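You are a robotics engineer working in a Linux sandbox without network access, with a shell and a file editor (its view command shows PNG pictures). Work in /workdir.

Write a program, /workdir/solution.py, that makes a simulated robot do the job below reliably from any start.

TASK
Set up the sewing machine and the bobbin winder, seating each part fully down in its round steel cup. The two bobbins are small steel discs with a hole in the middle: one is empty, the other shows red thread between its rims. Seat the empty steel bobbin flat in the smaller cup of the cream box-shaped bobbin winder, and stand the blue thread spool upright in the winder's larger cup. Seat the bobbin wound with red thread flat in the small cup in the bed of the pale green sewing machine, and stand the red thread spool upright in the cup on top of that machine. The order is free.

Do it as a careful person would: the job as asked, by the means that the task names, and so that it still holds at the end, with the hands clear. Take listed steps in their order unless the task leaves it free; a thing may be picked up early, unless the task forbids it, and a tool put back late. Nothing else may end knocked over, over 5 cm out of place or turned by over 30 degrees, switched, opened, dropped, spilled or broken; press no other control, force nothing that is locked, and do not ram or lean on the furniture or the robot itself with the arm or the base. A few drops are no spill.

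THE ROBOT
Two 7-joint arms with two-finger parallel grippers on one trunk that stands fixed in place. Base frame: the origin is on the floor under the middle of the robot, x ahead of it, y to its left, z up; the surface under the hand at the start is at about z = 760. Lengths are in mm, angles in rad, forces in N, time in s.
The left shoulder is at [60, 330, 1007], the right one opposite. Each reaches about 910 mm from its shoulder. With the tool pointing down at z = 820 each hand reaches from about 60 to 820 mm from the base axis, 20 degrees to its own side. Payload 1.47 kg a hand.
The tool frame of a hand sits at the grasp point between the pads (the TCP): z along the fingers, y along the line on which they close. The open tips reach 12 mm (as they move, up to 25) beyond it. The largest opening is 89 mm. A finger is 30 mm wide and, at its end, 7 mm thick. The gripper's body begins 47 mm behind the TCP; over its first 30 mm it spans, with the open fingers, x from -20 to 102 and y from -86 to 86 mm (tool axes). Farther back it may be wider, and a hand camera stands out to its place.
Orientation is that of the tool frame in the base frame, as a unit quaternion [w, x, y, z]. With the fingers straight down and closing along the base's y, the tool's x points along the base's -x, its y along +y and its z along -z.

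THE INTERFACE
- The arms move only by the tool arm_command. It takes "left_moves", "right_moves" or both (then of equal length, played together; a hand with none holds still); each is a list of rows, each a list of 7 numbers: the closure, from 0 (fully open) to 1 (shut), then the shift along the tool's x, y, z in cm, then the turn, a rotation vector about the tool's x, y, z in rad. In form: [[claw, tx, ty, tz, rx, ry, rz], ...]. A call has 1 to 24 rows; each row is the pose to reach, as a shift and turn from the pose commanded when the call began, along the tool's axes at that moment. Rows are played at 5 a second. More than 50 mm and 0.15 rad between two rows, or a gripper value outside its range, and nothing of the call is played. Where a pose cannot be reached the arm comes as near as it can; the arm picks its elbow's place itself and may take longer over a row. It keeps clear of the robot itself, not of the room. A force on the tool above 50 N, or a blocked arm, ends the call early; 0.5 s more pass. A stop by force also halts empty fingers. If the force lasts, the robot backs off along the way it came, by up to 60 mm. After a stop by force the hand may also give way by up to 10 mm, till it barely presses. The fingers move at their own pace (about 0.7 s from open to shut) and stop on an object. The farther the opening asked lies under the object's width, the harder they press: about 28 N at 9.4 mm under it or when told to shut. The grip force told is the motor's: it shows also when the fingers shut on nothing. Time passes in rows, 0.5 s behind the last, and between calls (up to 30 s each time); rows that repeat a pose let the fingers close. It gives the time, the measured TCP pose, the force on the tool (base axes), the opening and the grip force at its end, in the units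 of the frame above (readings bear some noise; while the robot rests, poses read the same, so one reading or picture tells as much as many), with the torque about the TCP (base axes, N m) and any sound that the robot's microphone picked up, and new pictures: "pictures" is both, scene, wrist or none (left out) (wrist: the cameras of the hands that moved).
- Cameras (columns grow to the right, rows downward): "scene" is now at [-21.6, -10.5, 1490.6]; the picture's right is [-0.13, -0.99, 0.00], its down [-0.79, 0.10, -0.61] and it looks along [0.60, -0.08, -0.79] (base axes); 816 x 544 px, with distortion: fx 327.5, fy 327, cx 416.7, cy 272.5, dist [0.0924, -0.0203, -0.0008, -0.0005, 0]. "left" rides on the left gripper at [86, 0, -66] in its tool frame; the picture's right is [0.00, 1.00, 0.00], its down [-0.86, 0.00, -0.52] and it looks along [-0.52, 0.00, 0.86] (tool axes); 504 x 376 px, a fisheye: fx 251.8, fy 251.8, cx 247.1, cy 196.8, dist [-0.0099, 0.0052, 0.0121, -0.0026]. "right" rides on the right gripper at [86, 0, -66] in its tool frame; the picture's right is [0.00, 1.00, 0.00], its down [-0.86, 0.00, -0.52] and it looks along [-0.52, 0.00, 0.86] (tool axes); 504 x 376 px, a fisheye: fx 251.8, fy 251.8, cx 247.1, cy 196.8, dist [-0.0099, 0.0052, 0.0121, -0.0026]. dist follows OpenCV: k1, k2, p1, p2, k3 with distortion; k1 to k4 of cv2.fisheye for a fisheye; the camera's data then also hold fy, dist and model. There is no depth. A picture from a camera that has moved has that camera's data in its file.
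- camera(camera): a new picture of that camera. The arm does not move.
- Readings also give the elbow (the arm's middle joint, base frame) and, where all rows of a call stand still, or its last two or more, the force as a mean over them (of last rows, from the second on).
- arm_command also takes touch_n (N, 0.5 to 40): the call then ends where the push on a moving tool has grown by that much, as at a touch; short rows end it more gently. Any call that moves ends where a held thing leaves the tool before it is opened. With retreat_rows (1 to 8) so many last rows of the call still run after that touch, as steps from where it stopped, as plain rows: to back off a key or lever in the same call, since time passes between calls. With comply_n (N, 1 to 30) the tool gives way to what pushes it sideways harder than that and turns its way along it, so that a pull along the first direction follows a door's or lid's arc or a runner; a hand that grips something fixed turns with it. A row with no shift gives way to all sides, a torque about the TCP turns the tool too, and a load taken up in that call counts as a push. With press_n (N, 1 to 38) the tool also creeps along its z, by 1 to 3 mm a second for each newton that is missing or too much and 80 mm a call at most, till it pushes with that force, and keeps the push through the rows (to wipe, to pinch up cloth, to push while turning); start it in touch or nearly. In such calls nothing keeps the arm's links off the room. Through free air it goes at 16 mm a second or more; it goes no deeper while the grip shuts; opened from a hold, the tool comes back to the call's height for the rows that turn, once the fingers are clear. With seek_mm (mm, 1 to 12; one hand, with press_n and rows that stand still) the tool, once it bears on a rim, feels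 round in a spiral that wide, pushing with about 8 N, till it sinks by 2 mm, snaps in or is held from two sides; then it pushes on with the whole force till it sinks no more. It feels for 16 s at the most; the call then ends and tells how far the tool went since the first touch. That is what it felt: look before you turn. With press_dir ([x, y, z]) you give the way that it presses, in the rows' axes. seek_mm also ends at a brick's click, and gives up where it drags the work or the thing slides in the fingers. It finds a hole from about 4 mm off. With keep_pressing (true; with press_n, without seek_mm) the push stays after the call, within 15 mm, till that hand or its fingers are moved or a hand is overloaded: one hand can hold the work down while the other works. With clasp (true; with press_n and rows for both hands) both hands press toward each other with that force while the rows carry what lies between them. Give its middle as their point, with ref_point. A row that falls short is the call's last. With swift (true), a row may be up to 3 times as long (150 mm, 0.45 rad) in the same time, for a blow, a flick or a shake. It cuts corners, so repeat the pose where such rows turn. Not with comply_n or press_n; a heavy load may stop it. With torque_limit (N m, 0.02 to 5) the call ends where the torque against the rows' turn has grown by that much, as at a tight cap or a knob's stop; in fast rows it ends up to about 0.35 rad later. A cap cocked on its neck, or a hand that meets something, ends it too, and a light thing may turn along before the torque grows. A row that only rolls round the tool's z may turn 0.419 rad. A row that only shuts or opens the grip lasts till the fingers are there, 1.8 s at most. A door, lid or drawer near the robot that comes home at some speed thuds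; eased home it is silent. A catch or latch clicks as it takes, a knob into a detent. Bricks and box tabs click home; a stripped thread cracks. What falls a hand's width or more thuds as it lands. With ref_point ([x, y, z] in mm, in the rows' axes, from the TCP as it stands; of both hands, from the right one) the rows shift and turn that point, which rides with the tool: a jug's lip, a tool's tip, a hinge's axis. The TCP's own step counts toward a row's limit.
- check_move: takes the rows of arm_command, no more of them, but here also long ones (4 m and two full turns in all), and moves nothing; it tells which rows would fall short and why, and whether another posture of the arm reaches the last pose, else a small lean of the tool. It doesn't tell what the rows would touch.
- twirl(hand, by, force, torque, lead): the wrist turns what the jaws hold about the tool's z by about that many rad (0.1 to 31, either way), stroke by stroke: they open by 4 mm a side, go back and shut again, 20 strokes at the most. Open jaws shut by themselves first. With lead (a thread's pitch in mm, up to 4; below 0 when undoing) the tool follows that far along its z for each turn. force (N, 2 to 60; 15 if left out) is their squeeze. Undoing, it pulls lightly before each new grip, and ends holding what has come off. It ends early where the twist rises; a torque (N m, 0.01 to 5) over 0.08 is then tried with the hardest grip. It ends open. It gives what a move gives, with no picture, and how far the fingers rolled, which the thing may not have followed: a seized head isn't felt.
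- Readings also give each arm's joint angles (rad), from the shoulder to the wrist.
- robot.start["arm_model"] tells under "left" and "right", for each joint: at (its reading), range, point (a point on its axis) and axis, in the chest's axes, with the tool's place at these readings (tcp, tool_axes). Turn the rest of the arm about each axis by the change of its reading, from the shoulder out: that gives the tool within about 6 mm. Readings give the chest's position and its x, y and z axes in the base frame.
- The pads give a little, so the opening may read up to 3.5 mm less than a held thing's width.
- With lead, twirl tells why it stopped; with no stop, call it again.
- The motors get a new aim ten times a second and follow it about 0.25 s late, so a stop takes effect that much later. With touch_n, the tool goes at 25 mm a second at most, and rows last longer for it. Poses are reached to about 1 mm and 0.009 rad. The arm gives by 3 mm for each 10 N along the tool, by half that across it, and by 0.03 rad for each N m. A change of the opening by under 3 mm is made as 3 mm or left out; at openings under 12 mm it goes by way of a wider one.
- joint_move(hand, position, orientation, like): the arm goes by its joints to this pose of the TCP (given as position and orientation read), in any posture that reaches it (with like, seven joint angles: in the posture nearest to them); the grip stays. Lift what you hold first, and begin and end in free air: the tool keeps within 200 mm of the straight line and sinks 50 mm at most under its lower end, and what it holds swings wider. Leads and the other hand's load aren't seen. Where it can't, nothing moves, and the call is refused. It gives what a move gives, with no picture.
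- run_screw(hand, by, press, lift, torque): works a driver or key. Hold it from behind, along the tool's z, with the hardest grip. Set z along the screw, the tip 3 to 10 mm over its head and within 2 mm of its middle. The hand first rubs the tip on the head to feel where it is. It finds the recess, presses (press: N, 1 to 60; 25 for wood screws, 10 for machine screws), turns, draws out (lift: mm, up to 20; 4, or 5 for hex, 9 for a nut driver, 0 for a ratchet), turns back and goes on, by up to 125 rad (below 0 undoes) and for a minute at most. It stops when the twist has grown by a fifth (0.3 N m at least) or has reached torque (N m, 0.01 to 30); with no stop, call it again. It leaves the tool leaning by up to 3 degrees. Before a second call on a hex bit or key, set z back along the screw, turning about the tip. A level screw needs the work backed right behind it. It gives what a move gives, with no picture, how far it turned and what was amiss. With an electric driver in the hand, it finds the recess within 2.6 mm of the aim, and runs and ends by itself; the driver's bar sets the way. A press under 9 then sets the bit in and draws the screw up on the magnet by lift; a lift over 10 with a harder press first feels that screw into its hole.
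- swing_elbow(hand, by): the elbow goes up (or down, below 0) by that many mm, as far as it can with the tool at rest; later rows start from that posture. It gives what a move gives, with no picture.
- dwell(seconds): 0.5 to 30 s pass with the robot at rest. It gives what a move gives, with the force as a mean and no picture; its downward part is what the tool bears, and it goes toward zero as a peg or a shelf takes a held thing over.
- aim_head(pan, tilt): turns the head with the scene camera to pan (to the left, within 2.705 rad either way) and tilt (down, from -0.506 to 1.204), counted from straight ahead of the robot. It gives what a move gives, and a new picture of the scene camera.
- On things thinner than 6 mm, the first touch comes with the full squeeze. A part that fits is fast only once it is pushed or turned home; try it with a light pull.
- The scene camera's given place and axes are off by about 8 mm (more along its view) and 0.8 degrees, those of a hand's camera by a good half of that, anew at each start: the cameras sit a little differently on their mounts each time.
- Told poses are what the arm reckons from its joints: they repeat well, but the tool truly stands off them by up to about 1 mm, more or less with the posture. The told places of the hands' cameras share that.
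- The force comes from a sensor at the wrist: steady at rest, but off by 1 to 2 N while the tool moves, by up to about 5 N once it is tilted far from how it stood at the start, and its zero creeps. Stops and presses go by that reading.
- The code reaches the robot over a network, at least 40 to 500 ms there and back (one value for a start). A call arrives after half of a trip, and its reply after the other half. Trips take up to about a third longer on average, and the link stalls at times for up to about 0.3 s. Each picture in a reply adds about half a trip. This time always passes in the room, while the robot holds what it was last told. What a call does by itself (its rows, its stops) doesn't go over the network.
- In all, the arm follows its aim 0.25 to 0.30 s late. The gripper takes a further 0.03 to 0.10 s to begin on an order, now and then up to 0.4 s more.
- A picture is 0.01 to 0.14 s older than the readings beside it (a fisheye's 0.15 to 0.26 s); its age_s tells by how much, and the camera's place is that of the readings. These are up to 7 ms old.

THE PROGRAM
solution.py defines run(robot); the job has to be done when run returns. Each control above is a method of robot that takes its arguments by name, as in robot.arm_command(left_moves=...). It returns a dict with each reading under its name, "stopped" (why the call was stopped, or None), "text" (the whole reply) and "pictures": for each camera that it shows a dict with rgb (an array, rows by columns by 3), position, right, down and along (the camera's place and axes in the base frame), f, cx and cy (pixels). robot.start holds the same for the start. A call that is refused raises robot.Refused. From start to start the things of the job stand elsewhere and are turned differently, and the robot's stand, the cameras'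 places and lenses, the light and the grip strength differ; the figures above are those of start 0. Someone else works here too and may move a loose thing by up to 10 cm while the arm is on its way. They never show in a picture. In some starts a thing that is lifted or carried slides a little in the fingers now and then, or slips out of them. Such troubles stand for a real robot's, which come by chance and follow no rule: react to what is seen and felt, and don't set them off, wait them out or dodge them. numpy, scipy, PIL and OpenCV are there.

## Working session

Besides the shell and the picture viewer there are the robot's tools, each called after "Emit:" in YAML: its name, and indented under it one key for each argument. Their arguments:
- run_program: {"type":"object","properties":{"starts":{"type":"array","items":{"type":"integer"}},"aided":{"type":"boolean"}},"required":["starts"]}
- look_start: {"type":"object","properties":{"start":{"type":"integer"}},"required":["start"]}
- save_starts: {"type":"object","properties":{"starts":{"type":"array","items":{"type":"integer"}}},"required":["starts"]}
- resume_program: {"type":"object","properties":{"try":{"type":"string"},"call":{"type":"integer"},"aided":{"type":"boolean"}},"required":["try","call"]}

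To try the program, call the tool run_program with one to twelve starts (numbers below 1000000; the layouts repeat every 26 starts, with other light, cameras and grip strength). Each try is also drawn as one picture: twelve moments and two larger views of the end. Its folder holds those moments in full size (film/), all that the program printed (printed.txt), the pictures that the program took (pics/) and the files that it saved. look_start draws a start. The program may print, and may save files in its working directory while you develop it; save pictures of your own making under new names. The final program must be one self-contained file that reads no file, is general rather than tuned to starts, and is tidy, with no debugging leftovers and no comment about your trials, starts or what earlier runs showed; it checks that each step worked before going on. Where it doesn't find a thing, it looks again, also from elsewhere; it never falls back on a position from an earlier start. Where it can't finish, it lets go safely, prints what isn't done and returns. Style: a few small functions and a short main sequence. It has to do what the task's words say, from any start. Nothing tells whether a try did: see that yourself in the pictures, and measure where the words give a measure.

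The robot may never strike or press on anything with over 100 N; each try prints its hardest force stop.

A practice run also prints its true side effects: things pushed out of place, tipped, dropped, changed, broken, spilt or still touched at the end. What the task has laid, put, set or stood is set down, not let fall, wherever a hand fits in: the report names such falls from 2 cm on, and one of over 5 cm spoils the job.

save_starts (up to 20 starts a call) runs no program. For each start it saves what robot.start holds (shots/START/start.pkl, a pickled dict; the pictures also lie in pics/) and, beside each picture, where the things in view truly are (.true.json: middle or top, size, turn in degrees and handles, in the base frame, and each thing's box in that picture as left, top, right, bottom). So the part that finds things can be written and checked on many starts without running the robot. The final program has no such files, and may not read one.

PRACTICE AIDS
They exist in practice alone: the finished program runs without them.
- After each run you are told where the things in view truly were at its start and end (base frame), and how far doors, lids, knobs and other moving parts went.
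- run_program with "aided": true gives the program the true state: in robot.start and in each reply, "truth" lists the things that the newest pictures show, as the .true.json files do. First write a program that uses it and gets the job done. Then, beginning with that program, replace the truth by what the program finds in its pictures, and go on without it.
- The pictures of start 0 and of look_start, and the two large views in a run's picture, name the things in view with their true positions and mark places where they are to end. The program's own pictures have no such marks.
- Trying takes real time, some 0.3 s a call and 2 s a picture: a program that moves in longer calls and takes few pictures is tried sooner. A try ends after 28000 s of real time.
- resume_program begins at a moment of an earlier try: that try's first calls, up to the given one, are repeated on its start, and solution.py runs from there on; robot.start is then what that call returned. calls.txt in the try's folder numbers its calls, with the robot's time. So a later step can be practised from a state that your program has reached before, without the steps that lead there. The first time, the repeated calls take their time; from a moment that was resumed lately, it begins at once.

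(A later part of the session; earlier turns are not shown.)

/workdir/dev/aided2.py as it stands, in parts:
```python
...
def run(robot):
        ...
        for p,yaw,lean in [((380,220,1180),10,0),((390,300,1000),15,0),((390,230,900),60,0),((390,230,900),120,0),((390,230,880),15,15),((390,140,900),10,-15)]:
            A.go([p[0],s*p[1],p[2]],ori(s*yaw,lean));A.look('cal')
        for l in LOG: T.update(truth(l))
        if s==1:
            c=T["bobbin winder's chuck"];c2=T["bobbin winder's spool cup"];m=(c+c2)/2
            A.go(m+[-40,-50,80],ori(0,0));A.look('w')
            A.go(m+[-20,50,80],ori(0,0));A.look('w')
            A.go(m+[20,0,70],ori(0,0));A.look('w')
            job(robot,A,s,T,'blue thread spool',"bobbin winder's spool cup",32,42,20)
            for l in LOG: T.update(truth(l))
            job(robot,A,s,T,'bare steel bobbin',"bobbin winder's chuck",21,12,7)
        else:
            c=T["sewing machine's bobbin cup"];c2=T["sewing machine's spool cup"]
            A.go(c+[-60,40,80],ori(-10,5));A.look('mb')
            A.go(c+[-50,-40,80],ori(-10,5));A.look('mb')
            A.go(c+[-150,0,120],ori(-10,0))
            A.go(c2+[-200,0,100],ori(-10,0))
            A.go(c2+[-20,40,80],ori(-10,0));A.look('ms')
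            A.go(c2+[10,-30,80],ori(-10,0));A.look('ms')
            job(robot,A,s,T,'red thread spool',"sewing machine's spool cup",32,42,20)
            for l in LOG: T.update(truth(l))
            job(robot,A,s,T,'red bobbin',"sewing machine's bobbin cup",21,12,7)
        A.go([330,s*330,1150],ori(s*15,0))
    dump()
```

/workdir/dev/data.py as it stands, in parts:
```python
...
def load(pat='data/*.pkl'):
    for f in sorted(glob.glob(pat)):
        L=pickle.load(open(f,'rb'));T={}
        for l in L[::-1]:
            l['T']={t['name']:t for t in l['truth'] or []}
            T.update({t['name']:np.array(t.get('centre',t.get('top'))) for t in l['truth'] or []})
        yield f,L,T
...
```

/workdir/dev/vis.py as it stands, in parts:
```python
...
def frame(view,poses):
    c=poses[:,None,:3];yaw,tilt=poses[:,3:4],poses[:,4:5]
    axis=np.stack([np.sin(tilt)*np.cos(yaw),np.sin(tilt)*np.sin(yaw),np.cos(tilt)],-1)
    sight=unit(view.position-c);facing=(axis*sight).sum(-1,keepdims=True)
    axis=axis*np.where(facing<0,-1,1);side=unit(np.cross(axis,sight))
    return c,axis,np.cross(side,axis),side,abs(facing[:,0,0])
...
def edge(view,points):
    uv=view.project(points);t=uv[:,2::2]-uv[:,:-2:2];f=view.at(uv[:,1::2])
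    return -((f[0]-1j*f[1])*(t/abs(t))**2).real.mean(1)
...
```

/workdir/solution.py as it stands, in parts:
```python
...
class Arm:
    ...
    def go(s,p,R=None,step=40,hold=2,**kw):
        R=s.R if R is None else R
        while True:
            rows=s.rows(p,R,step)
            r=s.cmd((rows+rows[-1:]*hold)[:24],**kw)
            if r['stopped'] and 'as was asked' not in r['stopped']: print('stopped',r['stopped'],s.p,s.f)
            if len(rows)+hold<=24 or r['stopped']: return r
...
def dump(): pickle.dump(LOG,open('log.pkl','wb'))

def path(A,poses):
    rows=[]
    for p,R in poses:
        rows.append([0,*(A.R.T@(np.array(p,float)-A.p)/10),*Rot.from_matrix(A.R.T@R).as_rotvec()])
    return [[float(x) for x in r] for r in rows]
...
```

```bash
cd /workdir; cat > dev/sol.py <<'E'
"""Seat two bobbins and two thread spools in the cups of a bobbin winder and a sewing machine.

Each hand works with its own camera. Parts and cups are found by fitting their rims to the
edges in several pictures. Lengths are in mm, in the base frame; angles are in degrees.
"""
import itertools
from collections import namedtuple

import cv2
import numpy as np
from scipy import ndimage, optimize, signal
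from scipy.spatial.transform import Rotation

Part = namedtuple("Part", "name radius height core tint wound grip")
Cup = namedtuple("Cup", "name mouth floor depth level tint")
Station = namedtuple("Station", "side cups lookouts")

TABLE = 760.0
UP = np.array([0.0, 0.0, 1.0])
WIDEST = 88.8
PINCH = np.array([7.0, 0.0, 25.3])  # the point between the fingertips that goes on a part's axis
LEAN = 25  # leaning forward by this much, the gripper's back clears the machine's arm
CUP_SPACING = 80  # between the two cups of an appliance, seen from above
ATTEMPTS = 8

BLUE_SPOOL = Part("blue thread spool", 16, 42, 13, "blue", True, 20)
RED_SPOOL = Part("red thread spool", 16, 42, 13, "red", True, 20)
EMPTY_BOBBIN = Part("empty bobbin", 10.4, 12, 8.5, "red", False, 7)
RED_BOBBIN = Part("red bobbin", 10.4, 12, 8.5, "red", True, 7)
WINDER_SMALL = Cup("winder's smaller cup", 13.25, 11.75, 6, TABLE + 44, "cream")
WINDER_LARGE = Cup("winder's larger cup", 18.75, 16.7, 11, TABLE + 43, "cream")
MACHINE_BED = Cup("cup in the machine's bed", 13, 11.6, 5.5, TABLE + 53, "green")
MACHINE_TOP = Cup("cup on top of the machine", 18.6, 16.6, 11, TABLE + 268, "green")
# The tall spools go first, which clears the table for the low approach to the bobbins.
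JOBS = [("left", BLUE_SPOOL, WINDER_LARGE), ("right", RED_SPOOL, MACHINE_TOP),
        ("left", EMPTY_BOBBIN, WINDER_SMALL), ("right", RED_BOBBIN, MACHINE_BED)]

# Stances are (x, y, z, yaw, lean), with y and yaw counted toward the hand's own side.
PARK = (330, 330, 1200, 15, 0)
HUB = (420, 250, 950, 15, 10)
TABLE_LOOKOUTS = [(390, 300, 1000, 15, 0), (390, 230, 900, 60, 0), (390, 230, 900, 120, 0),
                  (390, 230, 880, 15, 15), (390, 140, 900, 10, -15)]
WINDER = Station("left", (WINDER_SMALL, WINDER_LARGE),
                 [(490, 50, 1000, 10, 5), (490, 150, 1000, 10, 5)])
MACHINE = Station("right", (MACHINE_BED, MACHINE_TOP),
                  [(510, 250, 1200, 10, 5), (510, 320, 1200, 10, 5), (440, 230, 980, 10, 10)])

# How well a pixel fits a colour, from its log(red / green) and log(blue / green).
TINTS = {
    "red": lambda r, b: ramp(r, 0.4, 0.75),
    "blue": lambda r, b: ramp(b, 0.0, 0.25),
    "steel": lambda r, b: ramp(np.maximum(r, b + 0.2), 0.45, 0.25),
    "green": lambda r, b: ramp(-r - b, 0.1, 0.2) * ramp(r, 0.15, 0.05),
    "cream": lambda r, b: ramp(-r - b, 0.24, 0.14) * ramp(r - b, 0.6, 0.4) * ramp(b, 0.2, 0.05),
}


class Setback(Exception):
    """A step did not work, and the part's job has to start over."""


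# ---------------------------------------------------------------- pictures

def unit(vectors):
    return vectors / (np.linalg.norm(vectors, axis=-1, keepdims=True) + 1e-9)


def ramp(value, low, high):
    return np.clip((value - low) / (high - low), 0, 1)


def blur(image, sigma):
    return cv2.GaussianBlur(image, (0, 0), sigma)


def plane(middle, half, step, z):
    """A square grid of points at height z."""
    span = np.arange(-half, half + step / 2, step)
    x, y = np.meshgrid(middle[0] + span, middle[1] + span, indexing="ij")
    return np.dstack([x, y, np.full_like(x, z)])


def edge_field(image):
    """Edge strength as complex numbers whose angle is twice that of the edge's normal."""
    down, right = np.gradient(image, axis=(0, 1))
    slope = right + 1j * down
    size = np.sqrt((abs(slope) ** 2).mean(axis=2)) + 1e-6
    return (slope ** 2).mean(axis=2) / size / (size + 0.1)


class View:
    """A picture of a hand's fisheye camera. Pixels are complex: column + 1j * row."""

    def __init__(self, picture, position, axes):
        self.picture, self.nominal = picture, (position, axes)
        self.position, self.axes = position, axes
        rgb = blur(picture["rgb"].astype(np.float32), 0.8)
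        edges = edge_field(np.log(rgb + 20))
        red, green, blue = np.moveaxis(np.log(rgb + 8), 2, 0)
        rows, columns = np.indices(red.shape)
        u, v = columns - picture["cx"], rows - picture["cy"]
        clear_of_fingers = (np.hypot(u, v) < 260) & ((v < 28) | (abs(u) < 62) & (v < 120))
        self.layers = {"edge": np.dstack([edges.real, edges.imag]), "clear": clear_of_fingers,
                       "colour": np.dstack([(red + green + blue) / 3, red - green, blue - green])}
        self.layers = {name: layer.astype(np.float32) for name, layer in self.layers.items()}

    def correct(self, mount):
        """Apply the error of the camera's mount: a shift in mm and a turn in 0.01 rad."""
        position, axes = self.nominal
        self.position = position + mount[:3] @ axes
        self.axes = Rotation.from_rotvec(mount[3:] / 100).as_matrix() @ axes
        return self

    def stretch(self, angle):
        return np.polyval([*self.picture["dist"][3::-1], 1], angle ** 2)

    def pixels(self, points):
        x, y, z = np.moveaxis((points - self.position) @ self.axes.T, -1, 0)
        radius, lens = np.hypot(x, y) + 1e-9, self.picture
        angle = np.arctan2(radius, z)
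        scale = angle * self.stretch(angle) / radius
        return lens["cx"] + lens["f"] * scale * x + 1j * (lens["cy"] + lens["fy"] * scale * y)

    def on_table(self, pixels):
        lens = self.picture
        x, y = (pixels.real - lens["cx"]) / lens["f"], (pixels.imag - lens["cy"]) / lens["fy"]
        angle = radius = np.hypot(x, y) + 1e-9
        for _ in range(6):
            angle = radius / self.stretch(angle)
        rays = np.stack([x, y, radius / np.tan(angle)], axis=-1) @ self.axes
        return self.position + rays * (TABLE - self.position[2]) / rays[:, 2:]

    def sample(self, layer, pixels):
        return cv2.remap(self.layers[layer], np.float32(pixels.real), np.float32(pixels.imag),
                         cv2.INTER_LINEAR)

    def at(self, layer, points):
        return self.sample(layer, self.pixels(points))

    def tint(self, name, points):
        colour = self.at("colour", points)
        return TINTS[name](colour[..., 1], colour[..., 2]).mean(axis=1)

    def outline(self, curves):
        """How well each curve of 2n + 1 points runs along an edge."""
        pixels = self.pixels(curves)
        tangent = pixels[:, 2::2] - pixels[:, :-2:2] + 1e-9
        edges = self.sample("edge", pixels[:, 1::2]) @ [1, -1j]
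        return -(edges * (tangent / abs(tangent)) ** 2).real.mean(axis=1)


# ---------------------------------------------------------------- camera calibration

def grain(view, points):
    """The table's grain seen from above, and where there is bare wood all round."""
    colour = view.at("colour", points)
    near = np.linalg.norm(points - view.position, axis=2) < 1.7 * (view.position[2] - TABLE)
    light, red, blue = np.moveaxis(blur(colour, 2), 2, 0)
    wood = near & (light > 3.6) & (red > 0.06) & (red < 0.6) & (blue < -0.09)
    return (blur(colour[..., 0], 0.8) - blur(colour[..., 0], 5),
            ndimage.minimum_filter(wood, 41, mode="constant"))


def patch_shift(first, second, spot, reach):
    """How far the patch of `first` at `spot` lies shifted in `second`, or None."""
    patch = cv2.getRectSubPix(first, (33, 33), (int(spot[1]), int(spot[0])))
    window = cv2.getRectSubPix(second, (33 + 2 * reach,) * 2, (int(spot[1]), int(spot[0])))
    match = cv2.matchTemplate(window, patch, cv2.TM_CCOEFF_NORMED)
    i, j = np.unravel_index(match.argmax(), match.shape)
    if match[i, j] < 0.6 or min(i, j) == 0 or max(i, j) == 2 * reach:
        return None
    a, b, c = np.array([match[i - 1:i + 2, j], match[i, j - 1:j + 2]]).T
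    return [*(np.array([i, j]) - reach + (a - c) / (2 * (a + c - 2 * b) - 1e-9)), 0]


def grain_matches(views, points, reach):
    """For each two views, the pixels that show the same spots of the table."""
    maps = [(view, *grain(view, points)) for view in views]
    for (a, grain_a, wood_a), (b, grain_b, wood_b) in itertools.combinations(maps, 2):
        spots = [(points[tuple(spot)], patch_shift(grain_a, grain_b, spot, reach))
                 for spot in 16 * np.argwhere((wood_a & wood_b)[::16, ::16])]
        pairs = np.array([(point, point + shift) for point, shift in spots if shift])
        if len(pairs):
            yield a, b, a.pixels(pairs[:, 0]), b.pixels(pairs[:, 1])


def calibrate(views, middle):
    """Find the error of the camera's mount, as that which makes the views agree on the grain."""
    def misfit(mount, matches):
        for view in views:
            view.correct(mount)
        errors = [(b.pixels(a.on_table(in_a)) - in_b).view(float) for a, b, in_a, in_b in matches]
        return np.concatenate([mount * [0.2, 0.2, 0.2, 1, 1, 1], *errors])

    mount = np.zeros(6)
    for reach, tolerance in (14, 1.0), (4, 0.4):
        matches = list(grain_matches([view.correct(mount) for view in views],
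                                     plane(middle, 220, 1.0, TABLE), reach))
        mount = optimize.least_squares(misfit, mount, args=(matches,), loss="cauchy",
                                       f_scale=tolerance).x
    return mount


# ---------------------------------------------------------------- finding round things
# A pose is six numbers: a centre (for a cup, that of its floor) and the direction of the axis.

class Cylinder:
    """Circles about a batch of poses; angle 0 and positive heights face the camera."""

    def __init__(self, view, poses):
        self.centre, axis = poses[:, None, :3], unit(poses[:, None, 3:])
        sight = unit(view.position - self.centre)
        facing = (axis * sight).sum(axis=2, keepdims=True)
        self.axis, self.facing = np.where(facing < 0, -axis, axis), abs(facing[:, 0, 0])
        self.side = unit(np.cross(self.axis, sight))
        self.near = np.cross(self.side, self.axis)

    def arc(self, radius, height, count, first=-180, last=180):
        angles = np.radians(np.linspace(first, last, count))[:, None]
        return (self.centre + height * self.axis
                + radius * (np.cos(angles) * self.near + np.sin(angles) * self.side))


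def part_evidence(part, view, poses):
    """How well one view shows the part's shape (rims and dark hole), and its thread."""
    body, radius, top = Cylinder(view, poses), part.radius, part.height / 2
    rims = (view.outline(body.arc(radius, top, 33)) + view.outline(body.arc(0.215 * radius, top, 17))
            + 0.5 * view.outline(body.arc(radius, -top, 13, -70, 70)))
    face = body.arc(0.55 * radius, top, 9)
    hole = view.at("colour", face)[..., 0].min(axis=1) - view.at("colour", body.arc(0, top, 1))[:, 0, 0]
    shape = (rims + ramp(hole, 0, 0.3) * ramp(body.facing, 0.1, 0.3)) / 2
    if part.height < part.radius * 2:
        shape *= view.tint("steel", face)
    thread = np.hstack([body.arc(part.core, k * top, 5, -45, 45) for k in (-0.6, -0.2, 0.2)])
    return shape, view.tint(part.tint, thread)


def cup_evidence(cup, view, poses):
    """How well one view shows the far side of an empty cup, and the appliance around it."""
    body = Cylinder(view, poses)
    shape = (view.outline(body.arc(cup.mouth, cup.depth, 33, 60, 300))
             + 0.5 * view.outline(body.arc(cup.floor, 0, 17, 120, 240)))
    shape *= 1 - view.tint("red", body.arc(cup.floor / 2, cup.depth / 2, 5))
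    return shape, view.tint(cup.tint, body.arc(cup.mouth + 9, 0, 9, -110, 110))


def score(thing, views, poses):
    """How well the views show the thing at each pose: about 0 for nothing, up to about 1."""
    evidence = cup_evidence if isinstance(thing, Cup) else part_evidence
    clear = np.array([view.at("clear", poses[:, None, :3])[:, 0] for view in views])
    shape, tint = np.stack([evidence(thing, view, poses) for view in views], axis=1) * clear
    tint = tint.max(axis=0) if getattr(thing, "wound", True) else 1 - tint.max(axis=0)
    return shape.sum(axis=0) / (clear.sum(axis=0) + 0.3) * (0.2 + 0.8 * tint)


def fit(thing, views, seeds, spans, rounds=6):
    """Climb from each seed pose on ever finer grids; gives (score, pose) pairs, the best first."""
    steps = np.array(list(itertools.product(*[np.linspace(-s, s, 5) if s else [0] for s in spans])))
    poses = np.array(seeds, float)
    for k in range(rounds):
        trials = poses[:, None] + steps / 2 ** k
        scores = score(thing, views, trials.reshape(-1, 6)).reshape(len(poses), -1)
        poses = trials[range(len(poses)), scores.argmax(axis=1)]
    return sorted(zip(scores.max(axis=1), poses), key=lambda found: -found[0])


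def ring_spots(views, middle, half, z, radius, count=25):
    """The places at height z where the views best agree on a ring of that radius."""
    points = plane(middle, half, 1.5, z)
    offsets = plane((0, 0), 24, 1.5, 0) @ [1j, 1, 0]
    ring = np.exp(-(abs(offsets) - radius) ** 2 / 6 - 2j * np.angle(offsets))
    votes, seen = 0, 0.5
    for view in views:
        clear, edges = view.at("clear", points), edge_field(blur(view.at("colour", points), 0.7))
        votes, seen = votes + clear * signal.fftconvolve(edges, ring, "same").real, seen + clear
    votes = votes / seen
    peaks = votes == ndimage.maximum_filter(votes, 7)
    return points[peaks][np.argsort(-votes[peaks])[:count], :2]


def search_cups(cups, views, middle):
    """The floors of an appliance's two cups: the best pair of rings at the right spacing."""
    found = [fit(cup, views, [[*spot, cup.level, *UP] for spot in
                              ring_spots(views, middle, 300, cup.level + cup.depth, cup.mouth)],
                 (5, 5, 0, 0, 0, 0), 3) for cup in cups]
    pairs = [(a * b, first[:3], second[:3]) for (a, first), (b, second) in itertools.product(*found)
             if min(a, b) > 0.15 and abs(np.linalg.norm((first - second)[:2]) - CUP_SPACING) < 8]
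    return dict(zip(cups, max(pairs, key=lambda pair: pair[0])[1:])) if pairs else {}


def search_part(part, views, middle, half, levels):
    """Poses in which the part may stand or lie on a surface at one of the levels, best first."""
    seeds = []
    for level in levels:
        for spot in ring_spots(views, middle, half, level + part.height, part.radius):
            seeds.append([*spot, level + part.height / 2, *UP])
        for spot in ring_spots(views, middle, half, level + part.radius, part.radius):
            seeds += [[*spot, level + part.radius, np.cos(yaw), np.sin(yaw), 0]
                      for yaw in np.arange(8) * np.pi / 8]
    return fit(part, views, seeds, (6, 6, 0, 0, 0, 0), 3)
E
cat > dev/t11.py <<'E'
import sys,time;sys.path.insert(0,'dev')
from sol import *;from data import *
import cam
def V(l,key='pic'):
    p=l[key];return View(p,np.array(p['position']),cam.axes(p))
for f,L,T in load():
    for side,s in (('left',1),('right',-1)):
        ls=[l for l in L if l['tag']=='cal' and l['side']==side][1:]
        t=time.time();e=calibrate([V(l,'nom') for l in ls],(430,s*230))
        p,q=ls[0]['nom'],ls[0]['pic'];A=cam.axes(p)
        e0=np.r_[A@(q['position']-p['position']),100*Rotation.from_matrix(cam.axes(q)@np.linalg.inv(A)).as_rotvec()]
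        print(f[9:-4],side,e,e-e0,round(time.time()-t,1))
E
python dev/t11.py
```

```text
start0 left [-1.53  3.14 -6.37  0.42 -0.4  -0.33] [-0.1  -0.06 -0.02  0.02 -0.04 -0.03] 1.6
start0 right [-3.43 -1.98 -2.84  0.06 -1.33  0.43] [-0.13 -0.07  0.02  0.03 -0.06  0.01] 1.7
start1 left [-2.2  -1.21  1.62 -0.32 -0.35 -0.17] [-0.09 -0.02  0.    0.01 -0.03 -0.03] 1.6
start1 right [ 2.46 -4.4   4.97 -0.26 -0.69  0.38] [-0.07 -0.03 -0.03  0.01 -0.03  0.01] 1.5
start14 left [ 2.92  1.72 -3.35  0.17  0.65  0.02] [ 0.14 -0.01  0.07 -0.01  0.06 -0.03] 1.7
start14 right [-0.83 -2.5  -0.17  1.7  -0.33 -0.83] [-0.1  -0.09 -0.02  0.04 -0.04 -0.  ] 1.5
start19 left [-0.21 -1.37 -3.13  0.3  -0.16 -0.08] [-0.19  0.17  0.08 -0.05 -0.06  0.01] 1.6
start19 right [-0.16 -0.98 -2.72 -0.39 -1.54 -0.87] [-0.21  0.02 -0.09  0.   -0.09 -0.03] 1.1
start2 left [ 1.08  0.75 -1.45  0.25 -0.37 -0.25] [-0.11  0.11 -0.03 -0.03 -0.05  0.01] 1.7
start2 right [ 0.19 -1.43  2.43  0.13 -1.18 -0.06] [ 0.09 -0.1  -0.06  0.05  0.03  0.01] 1.5
start3 left [-1.36  4.09 -1.26  0.2  -0.27  0.13] [ 0.03  0.04 -0.05 -0.01  0.01  0.02] 1.5
start3 right [-0.7  -6.71  1.1  -0.55  0.25  0.05] [-0.02 -0.    0.    0.01 -0.    0.  ] 1.4
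start4 left [-2.22 -2.36 -5.67 -0.55 -0.42  0.36] [-0.13 -0.1  -0.05  0.04 -0.04 -0.02] 1.0
start4 right [-2.22  0.98  0.75  0.3   0.09  0.25] [-0.04 -0.13 -0.04  0.05 -0.02 -0.01] 1.6
start5 left [ 1.89 -1.16  5.46  1.15  0.37  0.13] [-0.31  0.11 -0.1  -0.03 -0.12  0.02] 1.2
start5 right [-0.19  4.22  9.6   1.12 -0.22  0.88] [ 0.15  0.07 -0.06 -0.01  0.07 -0.04] 1.2
start6 left [-5.88 -0.64 -0.55  0.34  0.45 -0.21] [-0.02 -0.53  0.25  0.16 -0.03 -0.06] 0.8
start6 right [-3.16 -1.72 -5.13  0.64  0.49 -0.9 ] [ 0.05 -0.07 -0.    0.03  0.01  0.01] 1.3
start7 left [-5.68  1.39 -6.39  0.56 -0.06 -0.36] [-0.09 -0.1  -0.11  0.05 -0.01 -0.02] 1.2
start7 right [ 0.8   0.48  4.52  0.65 -0.3   1.04] [ 0.03 -0.01  0.08 -0.    0.01  0.04] 1.4
start8 left [ 2.29 -6.15 -0.81  0.82  1.07 -0.48] [ 0.32 -0.63 -0.07  0.26  0.11  0.05] 0.5
start8 right [ 3.91 -1.   -0.27  0.27 -0.2  -0.58] [ 0.09  0.13 -0.17 -0.03  0.05 -0.  ] 0.9
```

```bash
cd /workdir; python - <<'E'
s=open('dev/sol.py').read()
s=s.replace('''Station = namedtuple("Station", "side cups lookouts")''','''Station = namedtuple("Station", "side cups lookouts room")''')
s=s.replace('''ATTEMPTS = 8
''','''FAINT, SURE = 0.3, 0.45  # scores from which a part is worth a close look, and counts as seen
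NUDGES = [(0, 0), (1.6, 0), (-1.6, 0), (0, 1.6), (0, -1.6), (3, 0), (-3, 0)]
ATTEMPTS = 8
''')
s=s.replace('''WINDER = Station("left", (WINDER_SMALL, WINDER_LARGE),
                 [(490, 50, 1000, 10, 5), (490, 150, 1000, 10, 5)])
MACHINE = Station("right", (MACHINE_BED, MACHINE_TOP),
                  [(510, 250, 1200, 10, 5), (510, 320, 1200, 10, 5), (440, 230, 980, 10, 10)])
''','''# A station's room is how far beyond its nearer cup the hand can still pick a part up.
WINDER = Station("left", (WINDER_SMALL, WINDER_LARGE),
                 [(480, 50, 1000, 10, 10), (480, 150, 1000, 10, 10)], 40)
MACHINE = Station("right", (MACHINE_BED, MACHINE_TOP),
                  [(440, 230, 980, 10, 10), (510, 250, 1200, 10, 5), (510, 320, 1200, 10, 5)], 8)
''')
s+='''

def refine_part(part, views, found):
    """Polish a pose that the search found, with its height and tilt set free."""
    return fit(part, views, [found], (3, 3, 4, 0.2, 0.2, 0))[0]


def tilt(pose):
    return np.degrees(np.arccos(abs(unit(pose[3:])[2])))


# ---------------------------------------------------------------- the hands

def orientation(yaw, lean):
    """The tool's axes as columns: fingers down, then leaned forward, then turned to the left."""
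    return Rotation.from_euler("yz", [180 - lean, yaw], degrees=True).as_matrix()


class Hand:
    """One arm with its gripper and camera, and what it has seen of its station."""

    def __init__(self, robot, station):
        self.robot, self.station, self.side = robot, station, station.side
        self.sign = 1 if self.side == "left" else -1
        self.claw, self.mount, self.surveys, self.overview, self.cups = 0.0, None, 0, [], {}
        self.read(robot.start)
        picture = robot.camera(camera=self.side)["pictures"][self.side]
        self.eye = (picture["position"] - self.position) @ self.axes
        self.gaze = np.array([picture["right"], picture["down"], picture["along"]]) @ self.axes

    def read(self, reply):
        self.position = np.array(reply[self.side + "_position"], float)
        self.axes = Rotation.from_quat(np.roll(reply[self.side + "_orientation"], -1)).as_matrix()
        self.gap = reply[self.side + "_finger_gap"]

    def holding(self):
        return self.claw == 1 and self.gap > 5

    def lane(self):
        """The x of a free strip of table in front of the appliance."""
        return min((floor[0] for floor in self.cups.values()), default=HUB[0] + 130) - 130

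    def stance(self, x, y, z, yaw, lean):
        return np.array([x, self.sign * y, z], float), orientation(self.sign * yaw, lean)

    def offset(self, position, axes):
        turn = Rotation.from_matrix(self.axes.T @ axes).as_rotvec()
        return np.concatenate([(position - self.position) @ self.axes / 10, turn])

    def rows(self, offsets):
        return {self.side + "_moves": [[self.claw, *map(float, offset)] for offset in offsets]}

    def reaches(self, poses):
        reply = self.robot.check_move(**self.rows(self.offset(*pose) for pose in poses))
        return "fall short" not in reply["text"]

    def move(self, position, axes=None):
        """Go straight to a pose and settle there; any stop on the way is a setback."""
        axes = self.axes if axes is None else axes
        for _ in range(3):
            goal = self.offset(position, axes)
            count = int(max(np.linalg.norm(goal[:3]) / 4, np.linalg.norm(goal[3:]) / 0.13)) + 1
            offsets = [goal * min(k / count, 1) for k in range(1, count + 3)]
            reply = self.robot.arm_command(**self.rows(offsets[:24]))
            self.read(reply)
            if reply["stopped"]:
                raise Setback(reply["stopped"])
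            if len(offsets) <= 24:
                return

    def feel(self, position, step):
        """Creep to a position; tells whether a light touch ended the move before."""
        goal = self.offset(position, self.axes)
        count = min(int(np.linalg.norm(goal[:3]) * 10 / step) + 1, 24)
        reply = self.robot.arm_command(touch_n=4, **self.rows(np.linspace(0, goal, count + 1)[1:]))
        self.read(reply)
        return bool(reply["stopped"])

    def grip(self, gap):
        self.claw = max(0.0, 1 - gap / WIDEST)
        self.read(self.robot.arm_command(**self.rows([np.zeros(6)])))

    def look(self):
        picture = self.robot.camera(camera=self.side)["pictures"][self.side]
        view = View(picture, self.position + self.axes @ self.eye, self.gaze @ self.axes.T)
        return view if self.mount is None else view.correct(self.mount)

    def look_from(self, poses):
        views = []
        for pose in poses:
            self.move(*pose)
            views.append(self.look())
        return views


# ---------------------------------------------------------------- looking

def survey(hand, lookouts):
    """Views from the lookouts, which shift a little from one survey to the next."""
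    shift = hand.surveys % 3 * np.array([-15, 40, 20, 0, 0])
    hand.move(*hand.stance(*HUB))
    views = hand.look_from(hand.stance(*lookout + shift) for lookout in lookouts)
    hand.move(*hand.stance(*HUB))
    hand.surveys += 1
    return views


def find_cups(hand):
    """Survey the table and the appliance, calibrate the camera and find the two cups."""
    views = survey(hand, TABLE_LOOKOUTS + hand.station.lookouts)
    hand.overview = views[:len(TABLE_LOOKOUTS)]
    hand.mount = calibrate(hand.overview, hand.stance(*HUB)[0])
    hand.cups = search_cups(hand.station.cups, [view.correct(hand.mount) for view in views],
                            hand.stance(550, 200, 0, 0, 0)[0])
    if not hand.cups:
        raise Setback("the cups were not found")


def close_looks(point, yaw):
    """Two poses for close views of a point, from either side."""
    return [(point + orientation(yaw, 0) @ [20, side, -100], orientation(yaw, LEAN))
            for side in (-35, 35)]


def choose_yaw(hand, point, yaws):
    """The first of the yaws at which the hand can look at the point and come down to it."""
    for yaw in yaws:
        if hand.reaches([*close_looks(point, yaw), (point + 15 * UP, orientation(yaw, LEAN))]):
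            return yaw
    raise Setback("it is out of reach")


def upright_yaws(hand):
    return hand.sign * np.arange(10, 131, 30)


def lying_yaws(hand, pose):
    """Yaws that close the fingers across a lying part, the squarest first."""
    along = np.degrees(np.arctan2(pose[4], pose[3]))
    yaws = [(along + skew + 90) % 180 - 90 + turn
            for skew in (0, 12, -12, 24, -24) for turn in (0, hand.sign * 180)]
    return [yaw for yaw in yaws if hand.sign * yaw < 115]


def find_part(hand, part):
    """The part's pose as two close views show it; looks again where it has gone."""
    views, aim, rejected = hand.overview, None, []
    levels = TABLE, min(cup.level for cup in hand.cups)
    for _ in range(8):
        views = views or survey(hand, TABLE_LOOKOUTS)
        middle, half = (hand.stance(*HUB)[0], 380) if aim is None else (aim, 150)
        poses = [pose for quality, pose in search_part(part, views, middle, half, levels)
                 if quality > FAINT and pose[0] < hand.lane() + 130 + hand.station.room
                 and all(np.linalg.norm(pose[:3] - place) > 15 for place in rejected)]
        if poses and (aim is None or np.linalg.norm(poses[0][:3] - aim) > 25):
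            aim = poses[0][:3]
            yaw = choose_yaw(hand, aim, upright_yaws(hand))
            views = hand.look_from(close_looks(aim + part.height / 2 * UP, yaw))
            continue
        quality, pose = refine_part(part, views, poses[0]) if poses else (0, None)
        if quality > SURE:
            return pose
        rejected += [] if aim is None else [aim]
        views, aim = [], None
    raise Setback("it was not found")


def inspect_cup(hand, part, cup):
    """Look at the cup from close by: gives the part's pose if it is there, else measures the cup."""
    floor = hand.cups[cup]
    views = hand.look_from(close_looks(floor + cup.depth * UP, hand.sign * 10))
    quality, pose = refine_part(part, views, search_part(part, views, floor, 30, [cup.level])[0][1])
    if quality > SURE:
        return pose
    seeds = [[*spot, cup.level, *UP] for spot in
             ring_spots(views, floor, 30, cup.level + cup.depth, cup.mouth, 5)]
    quality, pose = fit(cup, views, seeds, (3, 3, 0, 0, 0, 0))[0]
    if quality < FAINT:
        hand.cups = {}
        raise Setback(f"the {cup.name} is not where it was seen")
    hand.cups[cup] = pose[:3]
    return None


def is_seated(part, pose, floor):
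    error = pose[:3] - part.height / 2 * UP - floor
    return tilt(pose) < 9 and np.linalg.norm(error[:2]) < 4 and error[2] < 2


# ---------------------------------------------------------------- handling

def pick(hand, part, pose):
    """Grip the part across its axis; gives the middle of its lower end in the tool's frame."""
    centre, lying = pose[:3], tilt(pose) > 45
    yaw = choose_yaw(hand, centre, lying_yaws(hand, pose) if lying else upright_yaws(hand))
    axes, base = orientation(yaw, LEAN), centre - part.height / 2 * UP
    goal = (centre - 5 * UP if lying else base + part.grip * UP) - axes @ PINCH
    hand.move(goal + 80 * UP, axes)
    hand.grip(2 * part.radius + 24)
    hand.move(goal + (part.radius + 22) * UP, axes)
    quality, seen = fit(part, [hand.look()], [pose], (3, 3, 0, 0, 0, 0))[0]
    if quality < FAINT or np.linalg.norm(seen[:3] - centre) > 4:
        raise Setback("it has moved")
    hand.feel(goal, 5)
    if hand.position[2] > goal[2] + 3:
        raise Setback("the fingers met something")
    hand.overview = []
    hand.grip(0)
    if not -7 < hand.gap - 2 * part.radius < 3:
        hand.grip(2 * part.radius + 24)
        raise Setback("the grip missed it")
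    return (base - hand.position) @ hand.axes * [1, 0, 1]


def back_off(hand):
    """Rise clear of what is below, then draw back to the lane."""
    hand.move(hand.position + 40 * UP)
    if hand.position[0] > hand.lane():
        hand.move([hand.lane(), *hand.position[1:]])


def set_down(hand, lean):
    """Set the held part down in the lane, with the hand at that lean, and let go."""
    back_off(hand)
    x, y = hand.lane() - 20, np.clip(hand.sign * hand.position[1], 190, 300)
    hand.move(*hand.stance(x, y, TABLE + 80, 75, LEAN))
    hand.move(*hand.stance(x, y, TABLE + 65, 75, lean))
    hand.feel(hand.position - 55 * UP, 3)
    hand.grip(hand.gap + 24)


def lower(hand, goal):
    """Lower the held part until it touches; gives how far above the goal that is."""
    hand.move(goal + 16 * UP)
    touched = hand.feel(goal - 6 * UP, 2)
    if not (touched and hand.holding()):
        raise Setback("it did not come to rest in the cup")
    return hand.position[2] - goal[2]


def insert(hand, part, cup, held):
    """Carry the part to the cup, lower it, shift it if it lands on the rim, and let go."""
    axes = orientation(hand.sign * 10, LEAN)
    goal = hand.cups[cup] - axes @ held
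    back_off(hand)
    for point in [hand.lane(), goal[1], hand.position[2]], goal + [-90, 0, 30], goal + 30 * UP:
        hand.move(point, axes)
        if not hand.holding():
            raise Setback("it slipped out of the fingers")
    heights = {}
    for nudge in NUDGES:
        heights[nudge] = lower(hand, goal + [*nudge, 0])
        if heights[nudge] < 0.65 * cup.depth:
            break
    else:
        lower(hand, goal + [*min(heights, key=heights.get), 0])
    hand.grip(2 * part.radius + 20)


def withdraw(hand, stance):
    """Leave the work with empty, open fingers."""
    if hand.holding():
        set_down(hand, LEAN)
    if hand.position[2] < PARK[2] - 20:
        back_off(hand)
    hand.claw = 0.0
    hand.move(*hand.stance(*stance))


def seat(hand, part, cup):
    """Work on one part until it is seen to sit in its cup; tells whether it does."""
    for _ in range(ATTEMPTS):
        try:
            withdraw(hand, HUB)
            if not hand.cups:
                find_cups(hand)
            pose = inspect_cup(hand, part, cup)
            if pose is None:
                withdraw(hand, HUB)
                pose = find_part(hand, part)
            elif is_seated(part, pose, hand.cups[cup]):
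                return True
            held = pick(hand, part, pose)
            if tilt(pose) > 45:
                set_down(hand, LEAN - 80)
            else:
                insert(hand, part, cup, held)
        except (Setback, hand.robot.Refused) as trouble:
            print(f"{part.name}: {trouble}")
    return False


def park(hand):
    for _ in range(3):
        try:
            return withdraw(hand, PARK)
        except (Setback, hand.robot.Refused) as trouble:
            print(f"{hand.side} hand: {trouble}")


def run(robot):
    hands = {station.side: Hand(robot, station) for station in (WINDER, MACHINE)}
    for hand in hands.values():
        park(hand)
    done = {}
    for side, part, cup in JOBS * 2:  # the second round checks that each part still sits
        done[part, cup] = seat(hands[side], part, cup)
        park(hands[side])
    missing = [f"{part.name} in the {cup.name}" for (part, cup), sits in done.items() if not sits]
    print("Not done: " + "; ".join(missing) if missing else "All four parts are seated.")
'''
open('dev/sol.py','w').write(s)
open('dev/tail.py','w').write('''

# ==== DEV LOGGING ====
import pickle as _pk, sys as _sys, time as _time
_LOG=[];_EV=[];_TRUTH={};_CUR=[None]
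_NAME={'blue thread spool':'blue thread spool','red thread spool':'red thread spool','empty bobbin':'bare steel bobbin','red bobbin':'red bobbin',
 WINDER_SMALL.name:"bobbin winder's chuck",WINDER_LARGE.name:"bobbin winder's spool cup",MACHINE_BED.name:"sewing machine's bobbin cup",MACHINE_TOP.name:"sewing machine's spool cup"}
class _Robot:
    def __init__(s,r): s._r=r;s.start=r.start;s.Refused=r.Refused;s.n=0;s.last=None
    def __getattr__(s,k):
        f=getattr(s._r,k)
        def g(**kw):
            r=f(**kw);s.n+=1;s.last=r
            for t in r.get('truth') or []: _TRUTH[t['name']]=t
            return r
        return g
def _tr(thing):
    t=_TRUTH.get(_NAME[thing.name]);return np.array(t.get('centre',t.get('top'))) if t else np.full(3,np.nan)
_look=Hand.look
def _look2(hand):
    v=_look(hand);f=_sys._getframe(1);names=[]
    while f: names.append(f.f_code.co_name);f=f.f_back
    tag=[n for n in names if n in('survey','inspect_cup','find_part','pick','find_cups')]
    _LOG.append(dict(tag=tag,job=_CUR[0],side=hand.side,p=hand.position,R=hand.axes,gap=hand.gap,pic=v.picture,nominal=v.nominal,view=v,call=hand.robot.n,truth=hand.robot.last.get('truth')))
    return v
Hand.look=_look2
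_out=open('dev.txt','w')
def _say(*a): print(*a,file=_out,flush=True)
def _wrap(name,after):
    f=globals()[name]
    def g(*a):
        try: r=f(*a)
        except Setback as e: _say(' ',name,'SETBACK',str(e)[:70]);raise
        after(r,*a);return r
    globals()[name]=g
_r1=lambda x:np.round(x,1).tolist()
_wrap('find_cups',lambda r,h:_say(h.side,'mount',_r1(h.mount),'cups',[_r1((p-_tr(c))[:2]) for c,p in h.cups.items()]))
_wrap('refine_part',lambda r,p,v,f:_say('  refine %.2f'%r[0],_r1(r[1][:3]-_tr(p)),'tilt %.0f'%tilt(r[1]),_TRUTH.get(_NAME[p.name],{}).get('tilt')))
_wrap('inspect_cup',lambda r,h,p,c:r is None and _say('  cup',_r1((h.cups[c]-_tr(c))[:2])))
_wrap('is_seated',lambda r,p,pose,fl:_say('  seated',r,_r1(pose[:3]-fl-p.height/2*UP)))
_wrap('pick',lambda r,h,p,pose:_say('  pick',_r1(r),h.gap,'call',h.robot.n))
_wrap('lower',lambda r,h,g:_say('  lower',_r1(h.position-g)))
_wrap('set_down',lambda r,h,l:_say('  set_down',_r1(h.position),'call',h.robot.n))
_seat=seat
def seat(h,p,c):
    _CUR[0]=_NAME[p.name];_say(p.name,'call',h.robot.n);return _seat(h,p,c)
_run=run
def run(robot):
    try: _run(_Robot(robot))
    finally:
        for l in _LOG: v=l.pop('view');l['position'],l['axes']=v.position,v.axes
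        _pk.dump(_LOG,open('log.pkl','wb'))
''')
E
cat dev/sol.py dev/tail.py > solution.py; python -c "import solution"; wc -l dev/sol.py
```

```text
613 dev/sol.py
```

Emit:
run_program:
  starts: [0,1]
  aided: true

```text
start 0: the program ran to its end; ended at 1794 s after 1246 calls; force stops 0; side effects: none; picture: runs/010_start0/film.png
truly, at the start (base frame, mm): bare steel bobbin middle [495.0, 136.0, 766.0], turned 67.0 degrees; bobbin winder's chuck top [605.0, 140.0, 804.0], turned -90.0 degrees; blue thread spool middle [516.0, 274.0, 781.0], turned -16.0 degrees; bobbin winder's spool cup top [605.0, 60.0, 803.0], turned -90.0 degrees; red bobbin middle [432.0, -97.0, 766.0], turned -134.0 degrees; sewing machine's bobbin cup top [564.0, -240.0, 813.0], turned -90.0 degrees; red thread spool middle [340.0, -429.0, 781.0], turned -85.0 degrees; sewing machine's spool cup top [626.0, -290.0, 1028.0], turned -90.0 degrees; button press lever middle [629.0, 348.0, 1082.0], turned to 0.0 degrees (shut 0.0, open 66.0); sewing machine sew key middle [586.0, -148.0, 925.0], slid to -0.0 (shut 0.0, open 2.0); sewing machine foot lifter middle [626.0, -102.0, 943.0], turned to 40.0 degrees (shut 0.0, open 40.0)
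truly, at the end (base frame, mm): bare steel bobbin middle [457.0, 226.0, 766.0], turned -120.0 degrees; bobbin winder's chuck top [599.0, 124.0, 804.0], turned -133.0 degrees; blue thread spool middle [436.0, 151.0, 781.0], turned -82.0 degrees; bobbin winder's spool cup top [609.0, 45.0, 803.0], turned -83.0 degrees; red bobbin middle [565.0, -241.0, 819.0], turned -131.0 degrees; sewing machine's bobbin cup top [564.0, -240.0, 813.0], turned -90.0 degrees; red thread spool middle [626.0, -290.0, 1049.0], turned -77.0 degrees; sewing machine's spool cup top [626.0, -290.0, 1028.0], turned -90.0 degrees; button press lever middle [629.0, 348.0, 1082.0], turned to 0.0 degrees (shut 0.0, open 66.0); sewing machine hand wheel middle [626.0, -486.0, 970.0], turned to 0.0 degrees (shut 0.0, open 180.0); sewing machine sew key middle [586.0, -148.0, 925.0], slid to -0.0 (shut 0.0, open 2.0); sewing machine switch middle [568.0, -420.0, 850.0], turned to -7.0 degrees (shut -7.0, open 7.0); sewing machine middle [626.0, -280.0, 899.0], turned -90.0 degrees
truly, parts that move: button press lever turns from 0 (shut) to 66 (open) degrees: 0 at the start, 0 to 0 on the way, 0 at the end; sewing machine sew key slides from 0 (shut) to 2 (open) mm: -0 at the start, -0 to -0 on the way, -0 at the end; sewing machine foot lifter turns from 0 (shut) to 40 (open) degrees: 40 at the start, 38.8 to 40 on the way, 38.8 at the end; sewing machine hand wheel turns from 0 (shut) to 180 (open) degrees: -0 at the start, -0 to -0 on the way, 0 at the end; sewing machine switch turns from -7 (shut) to 7 (open) degrees: -7 at the start, -7 to -7 on the way, -7 at the end; bobbin winder spindle turns from 0 (shut) to 90 (open) degrees: -0 at the start, -113.2 to 10 on the way, -50.1 at the end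; bobbin winder switch turns from -7 (shut) to 7 (open) degrees: -7 at the start, -7 to -7 on the way, -7 at the end; button press ram slides from 0 (shut) to 76 (open) mm: 0 at the start, 0 to 0 on the way, 0 at the end
blue thread spool: the fingers met something
empty bobbin: it has moved
empty bobbin: it has moved
empty bobbin: the grip missed it
empty bobbin: the grip missed it
empty bobbin: it has moved
empty bobbin: the grip missed it
empty bobbin: the grip missed it
blue thread spool: the fingers met something
blue thread spool: the fingers met something
blue thread spool: the fingers met something
empty bobbin: the grip missed it
empty bobbin: the grip missed it
empty bobbin: the grip missed it
empty bobbin: the grip missed it
empty bobbin: the grip missed it
empty bobbin: it has moved
Not done: blue thread spool in the winder's larger cup; red thread spool in the cup on top of the machine; empty bobbin in the winder's smaller cup

start 1: the program ran to its end; ended at 1621 s after 1126 calls; force stops 0; side effects: none; picture: runs/010_start1/film.png
truly, at the start (base frame, mm): bare steel bobbin middle [486.0, 126.0, 766.0], turned 92.0 degrees; bobbin winder's chuck top [605.0, 140.0, 804.0], turned -90.0 degrees; blue thread spool middle [436.0, 390.0, 781.0], turned 129.0 degrees; bobbin winder's spool cup top [605.0, 60.0, 803.0], turned -90.0 degrees; red bobbin middle [433.0, -78.0, 766.0], turned -159.0 degrees; sewing machine's bobbin cup top [564.0, -240.0, 813.0], turned -90.0 degrees; red thread spool middle [416.0, -343.0, 781.0], turned -31.0 degrees; sewing machine's spool cup top [626.0, -290.0, 1028.0], turned -90.0 degrees; sewing machine sew key middle [586.0, -148.0, 925.0], slid to -0.0 (shut 0.0, open 2.0); button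 press lever middle [629.0, 348.0, 1082.0], turned to 0.0 degrees (shut 0.0, open 66.0); sewing machine foot lifter middle [626.0, -102.0, 943.0], turned to 40.0 degrees (shut 0.0, open 40.0)
truly, at the end (base frame, mm): bare steel bobbin middle [599.0, 146.0, 810.0], turned 172.0 degrees; bobbin winder's chuck top [600.0, 145.0, 804.0], turned -73.0 degrees; blue thread spool middle [607.0, 69.0, 826.0], turned 72.0 degrees; bobbin winder's spool cup top [600.0, 65.0, 803.0], turned -90.0 degrees; red bobbin middle [564.0, -239.0, 819.0], turned 169.0 degrees; sewing machine's bobbin cup top [564.0, -240.0, 813.0], turned -90.0 degrees; red thread spool middle [625.0, -290.0, 1049.0], turned -33.0 degrees; sewing machine's spool cup top [626.0, -290.0, 1028.0], turned -90.0 degrees; button press lever middle [629.0, 348.0, 1082.0], turned to 0.0 degrees (shut 0.0, open 66.0); sewing machine hand wheel middle [626.0, -486.0, 970.0], turned to -0.0 degrees (shut 0.0, open 180.0); sewing machine sew key middle [586.0, -148.0, 925.0], slid to -0.0 (shut 0.0, open 2.0); sewing machine switch middle [568.0, -420.0, 850.0], turned to -7.0 degrees (shut -7.0, open 7.0); sewing machine middle [626.0, -280.0, 899.0], turned -90.0 degrees
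truly, parts that move: sewing machine sew key slides from 0 (shut) to 2 (open) mm: -0 at the start, -0 to -0 on the way, -0 at the end; button press lever turns from 0 (shut) to 66 (open) degrees: 0 at the start, 0 to 0 on the way, 0 at the end; sewing machine foot lifter turns from 0 (shut) to 40 (open) degrees: 40 at the start, 39.7 to 40 on the way, 39.7 at the end; sewing machine hand wheel turns from 0 (shut) to 180 (open) degrees: -0 at the start, -0 to -0 on the way, -0 at the end; sewing machine switch turns from -7 (shut) to 7 (open) degrees: -7 at the start, -7 to -7 on the way, -7 at the end; bobbin winder switch turns from -7 (shut) to 7 (open) degrees: -7 at the start, -7 to -7 on the way, -7 at the end; bobbin winder spindle turns from 0 (shut) to 90 (open) degrees: -0 at the start, -10.5 to 25.3 on the way, 16.5 at the end; button press ram slides from 0 (shut) to 76 (open) mm: 0 at the start, 0 to 0 on the way, 0 at the end
blue thread spool: stopped in row 9 (left hand): the held thing left the tool; the commanded pose is now the measured one
empty bobbin: the grip missed it
empty bobbin: stopped in row 3 (left hand): the held thing left the tool; the commanded pose is now the measured one
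red bobbin: stopped in row 3 (right hand): the held thing left the tool; the commanded pose is now the measured one
blue thread spool: the grip missed it
blue thread spool: the grip missed it
blue thread spool: the fingers met something
blue thread spool: the grip missed it
blue thread spool: the grip missed it
blue thread spool: the fingers met something
empty bobbin: the grip missed it
Not done: blue thread spool in the winder's larger cup; empty bobbin in the winder's smaller cup
```

```bash
cd /workdir; head -70 runs/010_start0/dev.txt; grep -n -A12 "^red" runs/010_start0/dev.txt | head -60
```

```text
blue thread spool call 4
left mount [0.7, 2.4, -6.2, 0.4, -0.2, -0.9] cups [[-0.4, 0.0], [-0.4, -0.1]]
  refine 0.08 [57.8, -222.1, 44.7] tilt 6 0
  cup [-0.3, 0.5]
  refine 0.94 [3.2, -0.1, 0.6] tilt 12 0
  pick [15.7, -0.0, 43.5] 30.0 call 40
  lower [-0.3, -0.3, 11.5]
  lower [0.1, 0.4, 0.8]
  refine 1.01 [4.8, 1.4, -1.1] tilt 10 0
  seated False [3.0, 0.9, -1.1]
  pick [15.6, 0.0, 43.9] 30.0 call 64
  lower [-0.2, 0.2, 10.0]
  lower [-0.0, -0.4, 9.8]
  lower [0.1, 0.4, 9.7]
  lower [0.4, -0.3, 9.7]
  lower [-0.2, 0.1, 9.8]
  lower [-0.0, 0.4, 10.0]
  lower [-0.1, -0.0, 9.7]
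  lower [0.1, -0.2, 9.7]
  refine 0.57 [4.6, 7.4, -10.8] tilt 90 64
  seated False [10.9, 9.9, -7.8]
  pick SETBACK the fingers met something
  refine 0.53 [8.8, 8.8, -9.8] tilt 90 62
  seated False [17.1, 10.3, -7.8]
  pick [17.8, 0.0, 44.6] 29.6 call 113
  set_down [454.3, 189.9, 786.8] call 119
  refine 0.11 [181.1, -61.2, 38.4] tilt 90 90
  cup [-0.5, 0.5]
  refine 0.51 [-0.3, 0.4, -0.1] tilt 90 90
  pick [13.0, 0.0, 40.0] 29.6 call 152
  set_down [454.3, 189.9, 792.0] call 157
  refine 0.10 [168.3, -78.1, 39.3] tilt 90 170
  cup [-0.9, 0.7]
  refine 1.00 [1.3, 7.4, -3.1] tilt 0 170
  pick [15.6, -0.0, 43.7] 32.0 call 190
  lower [0.1, -0.2, -1.0]
  refine 1.01 [4.7, 1.4, -0.4] tilt 11 180
  seated False [3.6, 0.7, -0.4]
  pick [15.3, 0.0, 43.4] 32.0 call 211
  lower [0.1, 0.3, 10.9]
  lower [0.7, -0.3, 10.8]
  lower [-0.3, -0.6, 10.9]
  lower [0.4, -0.1, 10.6]
  lower [0.1, 0.1, 10.8]
  lower [-0.7, 0.3, 10.5]
  lower [0.5, -0.3, 10.7]
  lower [-0.1, 0.2, 10.6]
  refine 0.51 [9.3, -2.2, -9.6] tilt 90 116
  seated False [17.2, -2.8, -7.6]
  pick [17.8, 0.0, 44.2] 29.6 call 247
  set_down [454.2, 190.1, 790.8] call 253
red thread spool call 255
right mount [-2.5, -1.3, -3.7, 0.4, -1.1, 0.6] cups [[2.2, 1.0], [0.5, 0.2]]
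  refine 0.28 [276.3, 103.7, 257.8] tilt 90 0
  cup [-0.2, 0.6]
  refine 0.95 [-0.8, 0.0, 1.2] tilt 1 0
  pick [15.9, 0.0, 43.9] 30.8 call 293
  lower [0.5, -0.0, 12.1]
  lower [0.1, 0.1, 12.4]
  lower [0.0, -0.2, 1.3]
  refine 1.01 [2.7, 1.5, 0.7] tilt 10 0
  seated False [2.9, -0.1, 0.7]
  pick [15.7, 0.0, 43.1] 30.8 call 318
  lower [0.0, 0.5, 11.3]
  lower [0.4, -0.1, 0.6]
  refine 1.00 [2.6, 1.1, 1.5] tilt 12 0
  seated False [1.8, 0.5, 1.5]
  pick [16.0, 0.0, 43.6] 30.4 call 342
  lower [0.5, 0.1, 12.3]
  lower [0.1, -0.0, 1.2]
52:red thread spool call 255
53-right mount [-2.5, -1.3, -3.7, 0.4, -1.1, 0.6] cups [[2.2, 1.0], [0.5, 0.2]]
54-  refine 0.28 [276.3, 103.7, 257.8] tilt 90 0
55-  cup [-0.2, 0.6]
56-  refine 0.95 [-0.8, 0.0, 1.2] tilt 1 0
57-  pick [15.9, 0.0, 43.9] 30.8 call 293
58-  lower [0.5, -0.0, 12.1]
59-  lower [0.1, 0.1, 12.4]
60-  lower [0.0, -0.2, 1.3]
61-  refine 1.01 [2.7, 1.5, 0.7] tilt 10 0
62-  seated False [2.9, -0.1, 0.7]
63-  pick [15.7, 0.0, 43.1] 30.8 call 318
64-  lower [0.0, 0.5, 11.3]
--
127:red bobbin call 622
128-  refine 0.12 [136.5, -134.5, 46.8] tilt 14 0
129-  cup [-1.1, 1.1]
130-  refine 1.01 [-1.5, 0.1, 1.2] tilt 6 0
131-  pick [11.1, -0.0, 32.3] 19.6 call 654
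132-  lower [0.4, -0.7, 1.1]
133-  refine 1.07 [-1.3, 1.2, 0.6] tilt 2 0
134-  seated True [0.8, -0.9, 0.6]
135-blue thread spool call 671
136-  refine 0.11 [175.0, -76.7, 40.6] tilt 90 90
137-  cup [-0.7, 0.6]
138-  refine 0.59 [0.4, -0.3, -0.2] tilt 90 90
139-  pick [13.2, -0.0, 39.7] 29.6 call 703
--
176:red thread spool call 885
177-  refine 1.02 [3.4, 0.4, 0.7] tilt 11 0
178-  seated False [2.6, 0.8, 0.7]
179-  pick [16.3, 0.0, 43.9] 29.6 call 897
180-  lower [-0.9, -0.1, 11.8]
181-  lower [0.2, 0.6, 11.5]
182-  lower [-0.4, -0.5, 11.7]
183-  lower [0.9, 0.4, 11.7]
184-  lower [-0.0, 0.2, 11.5]
185-  lower [0.3, 0.4, 0.7]
186-  refine 1.03 [2.9, 1.1, 0.2] tilt 9 0
187-  seated False [3.1, 0.5, 0.2]
188-  pick [15.3, 0.0, 43.4] 29.6 call 929
--
259:red bobbin call 1238
260-  refine 1.06 [-0.5, 1.0, 0.1] tilt 3 0
261-  seated True [1.5, -1.1, 0.1]
```

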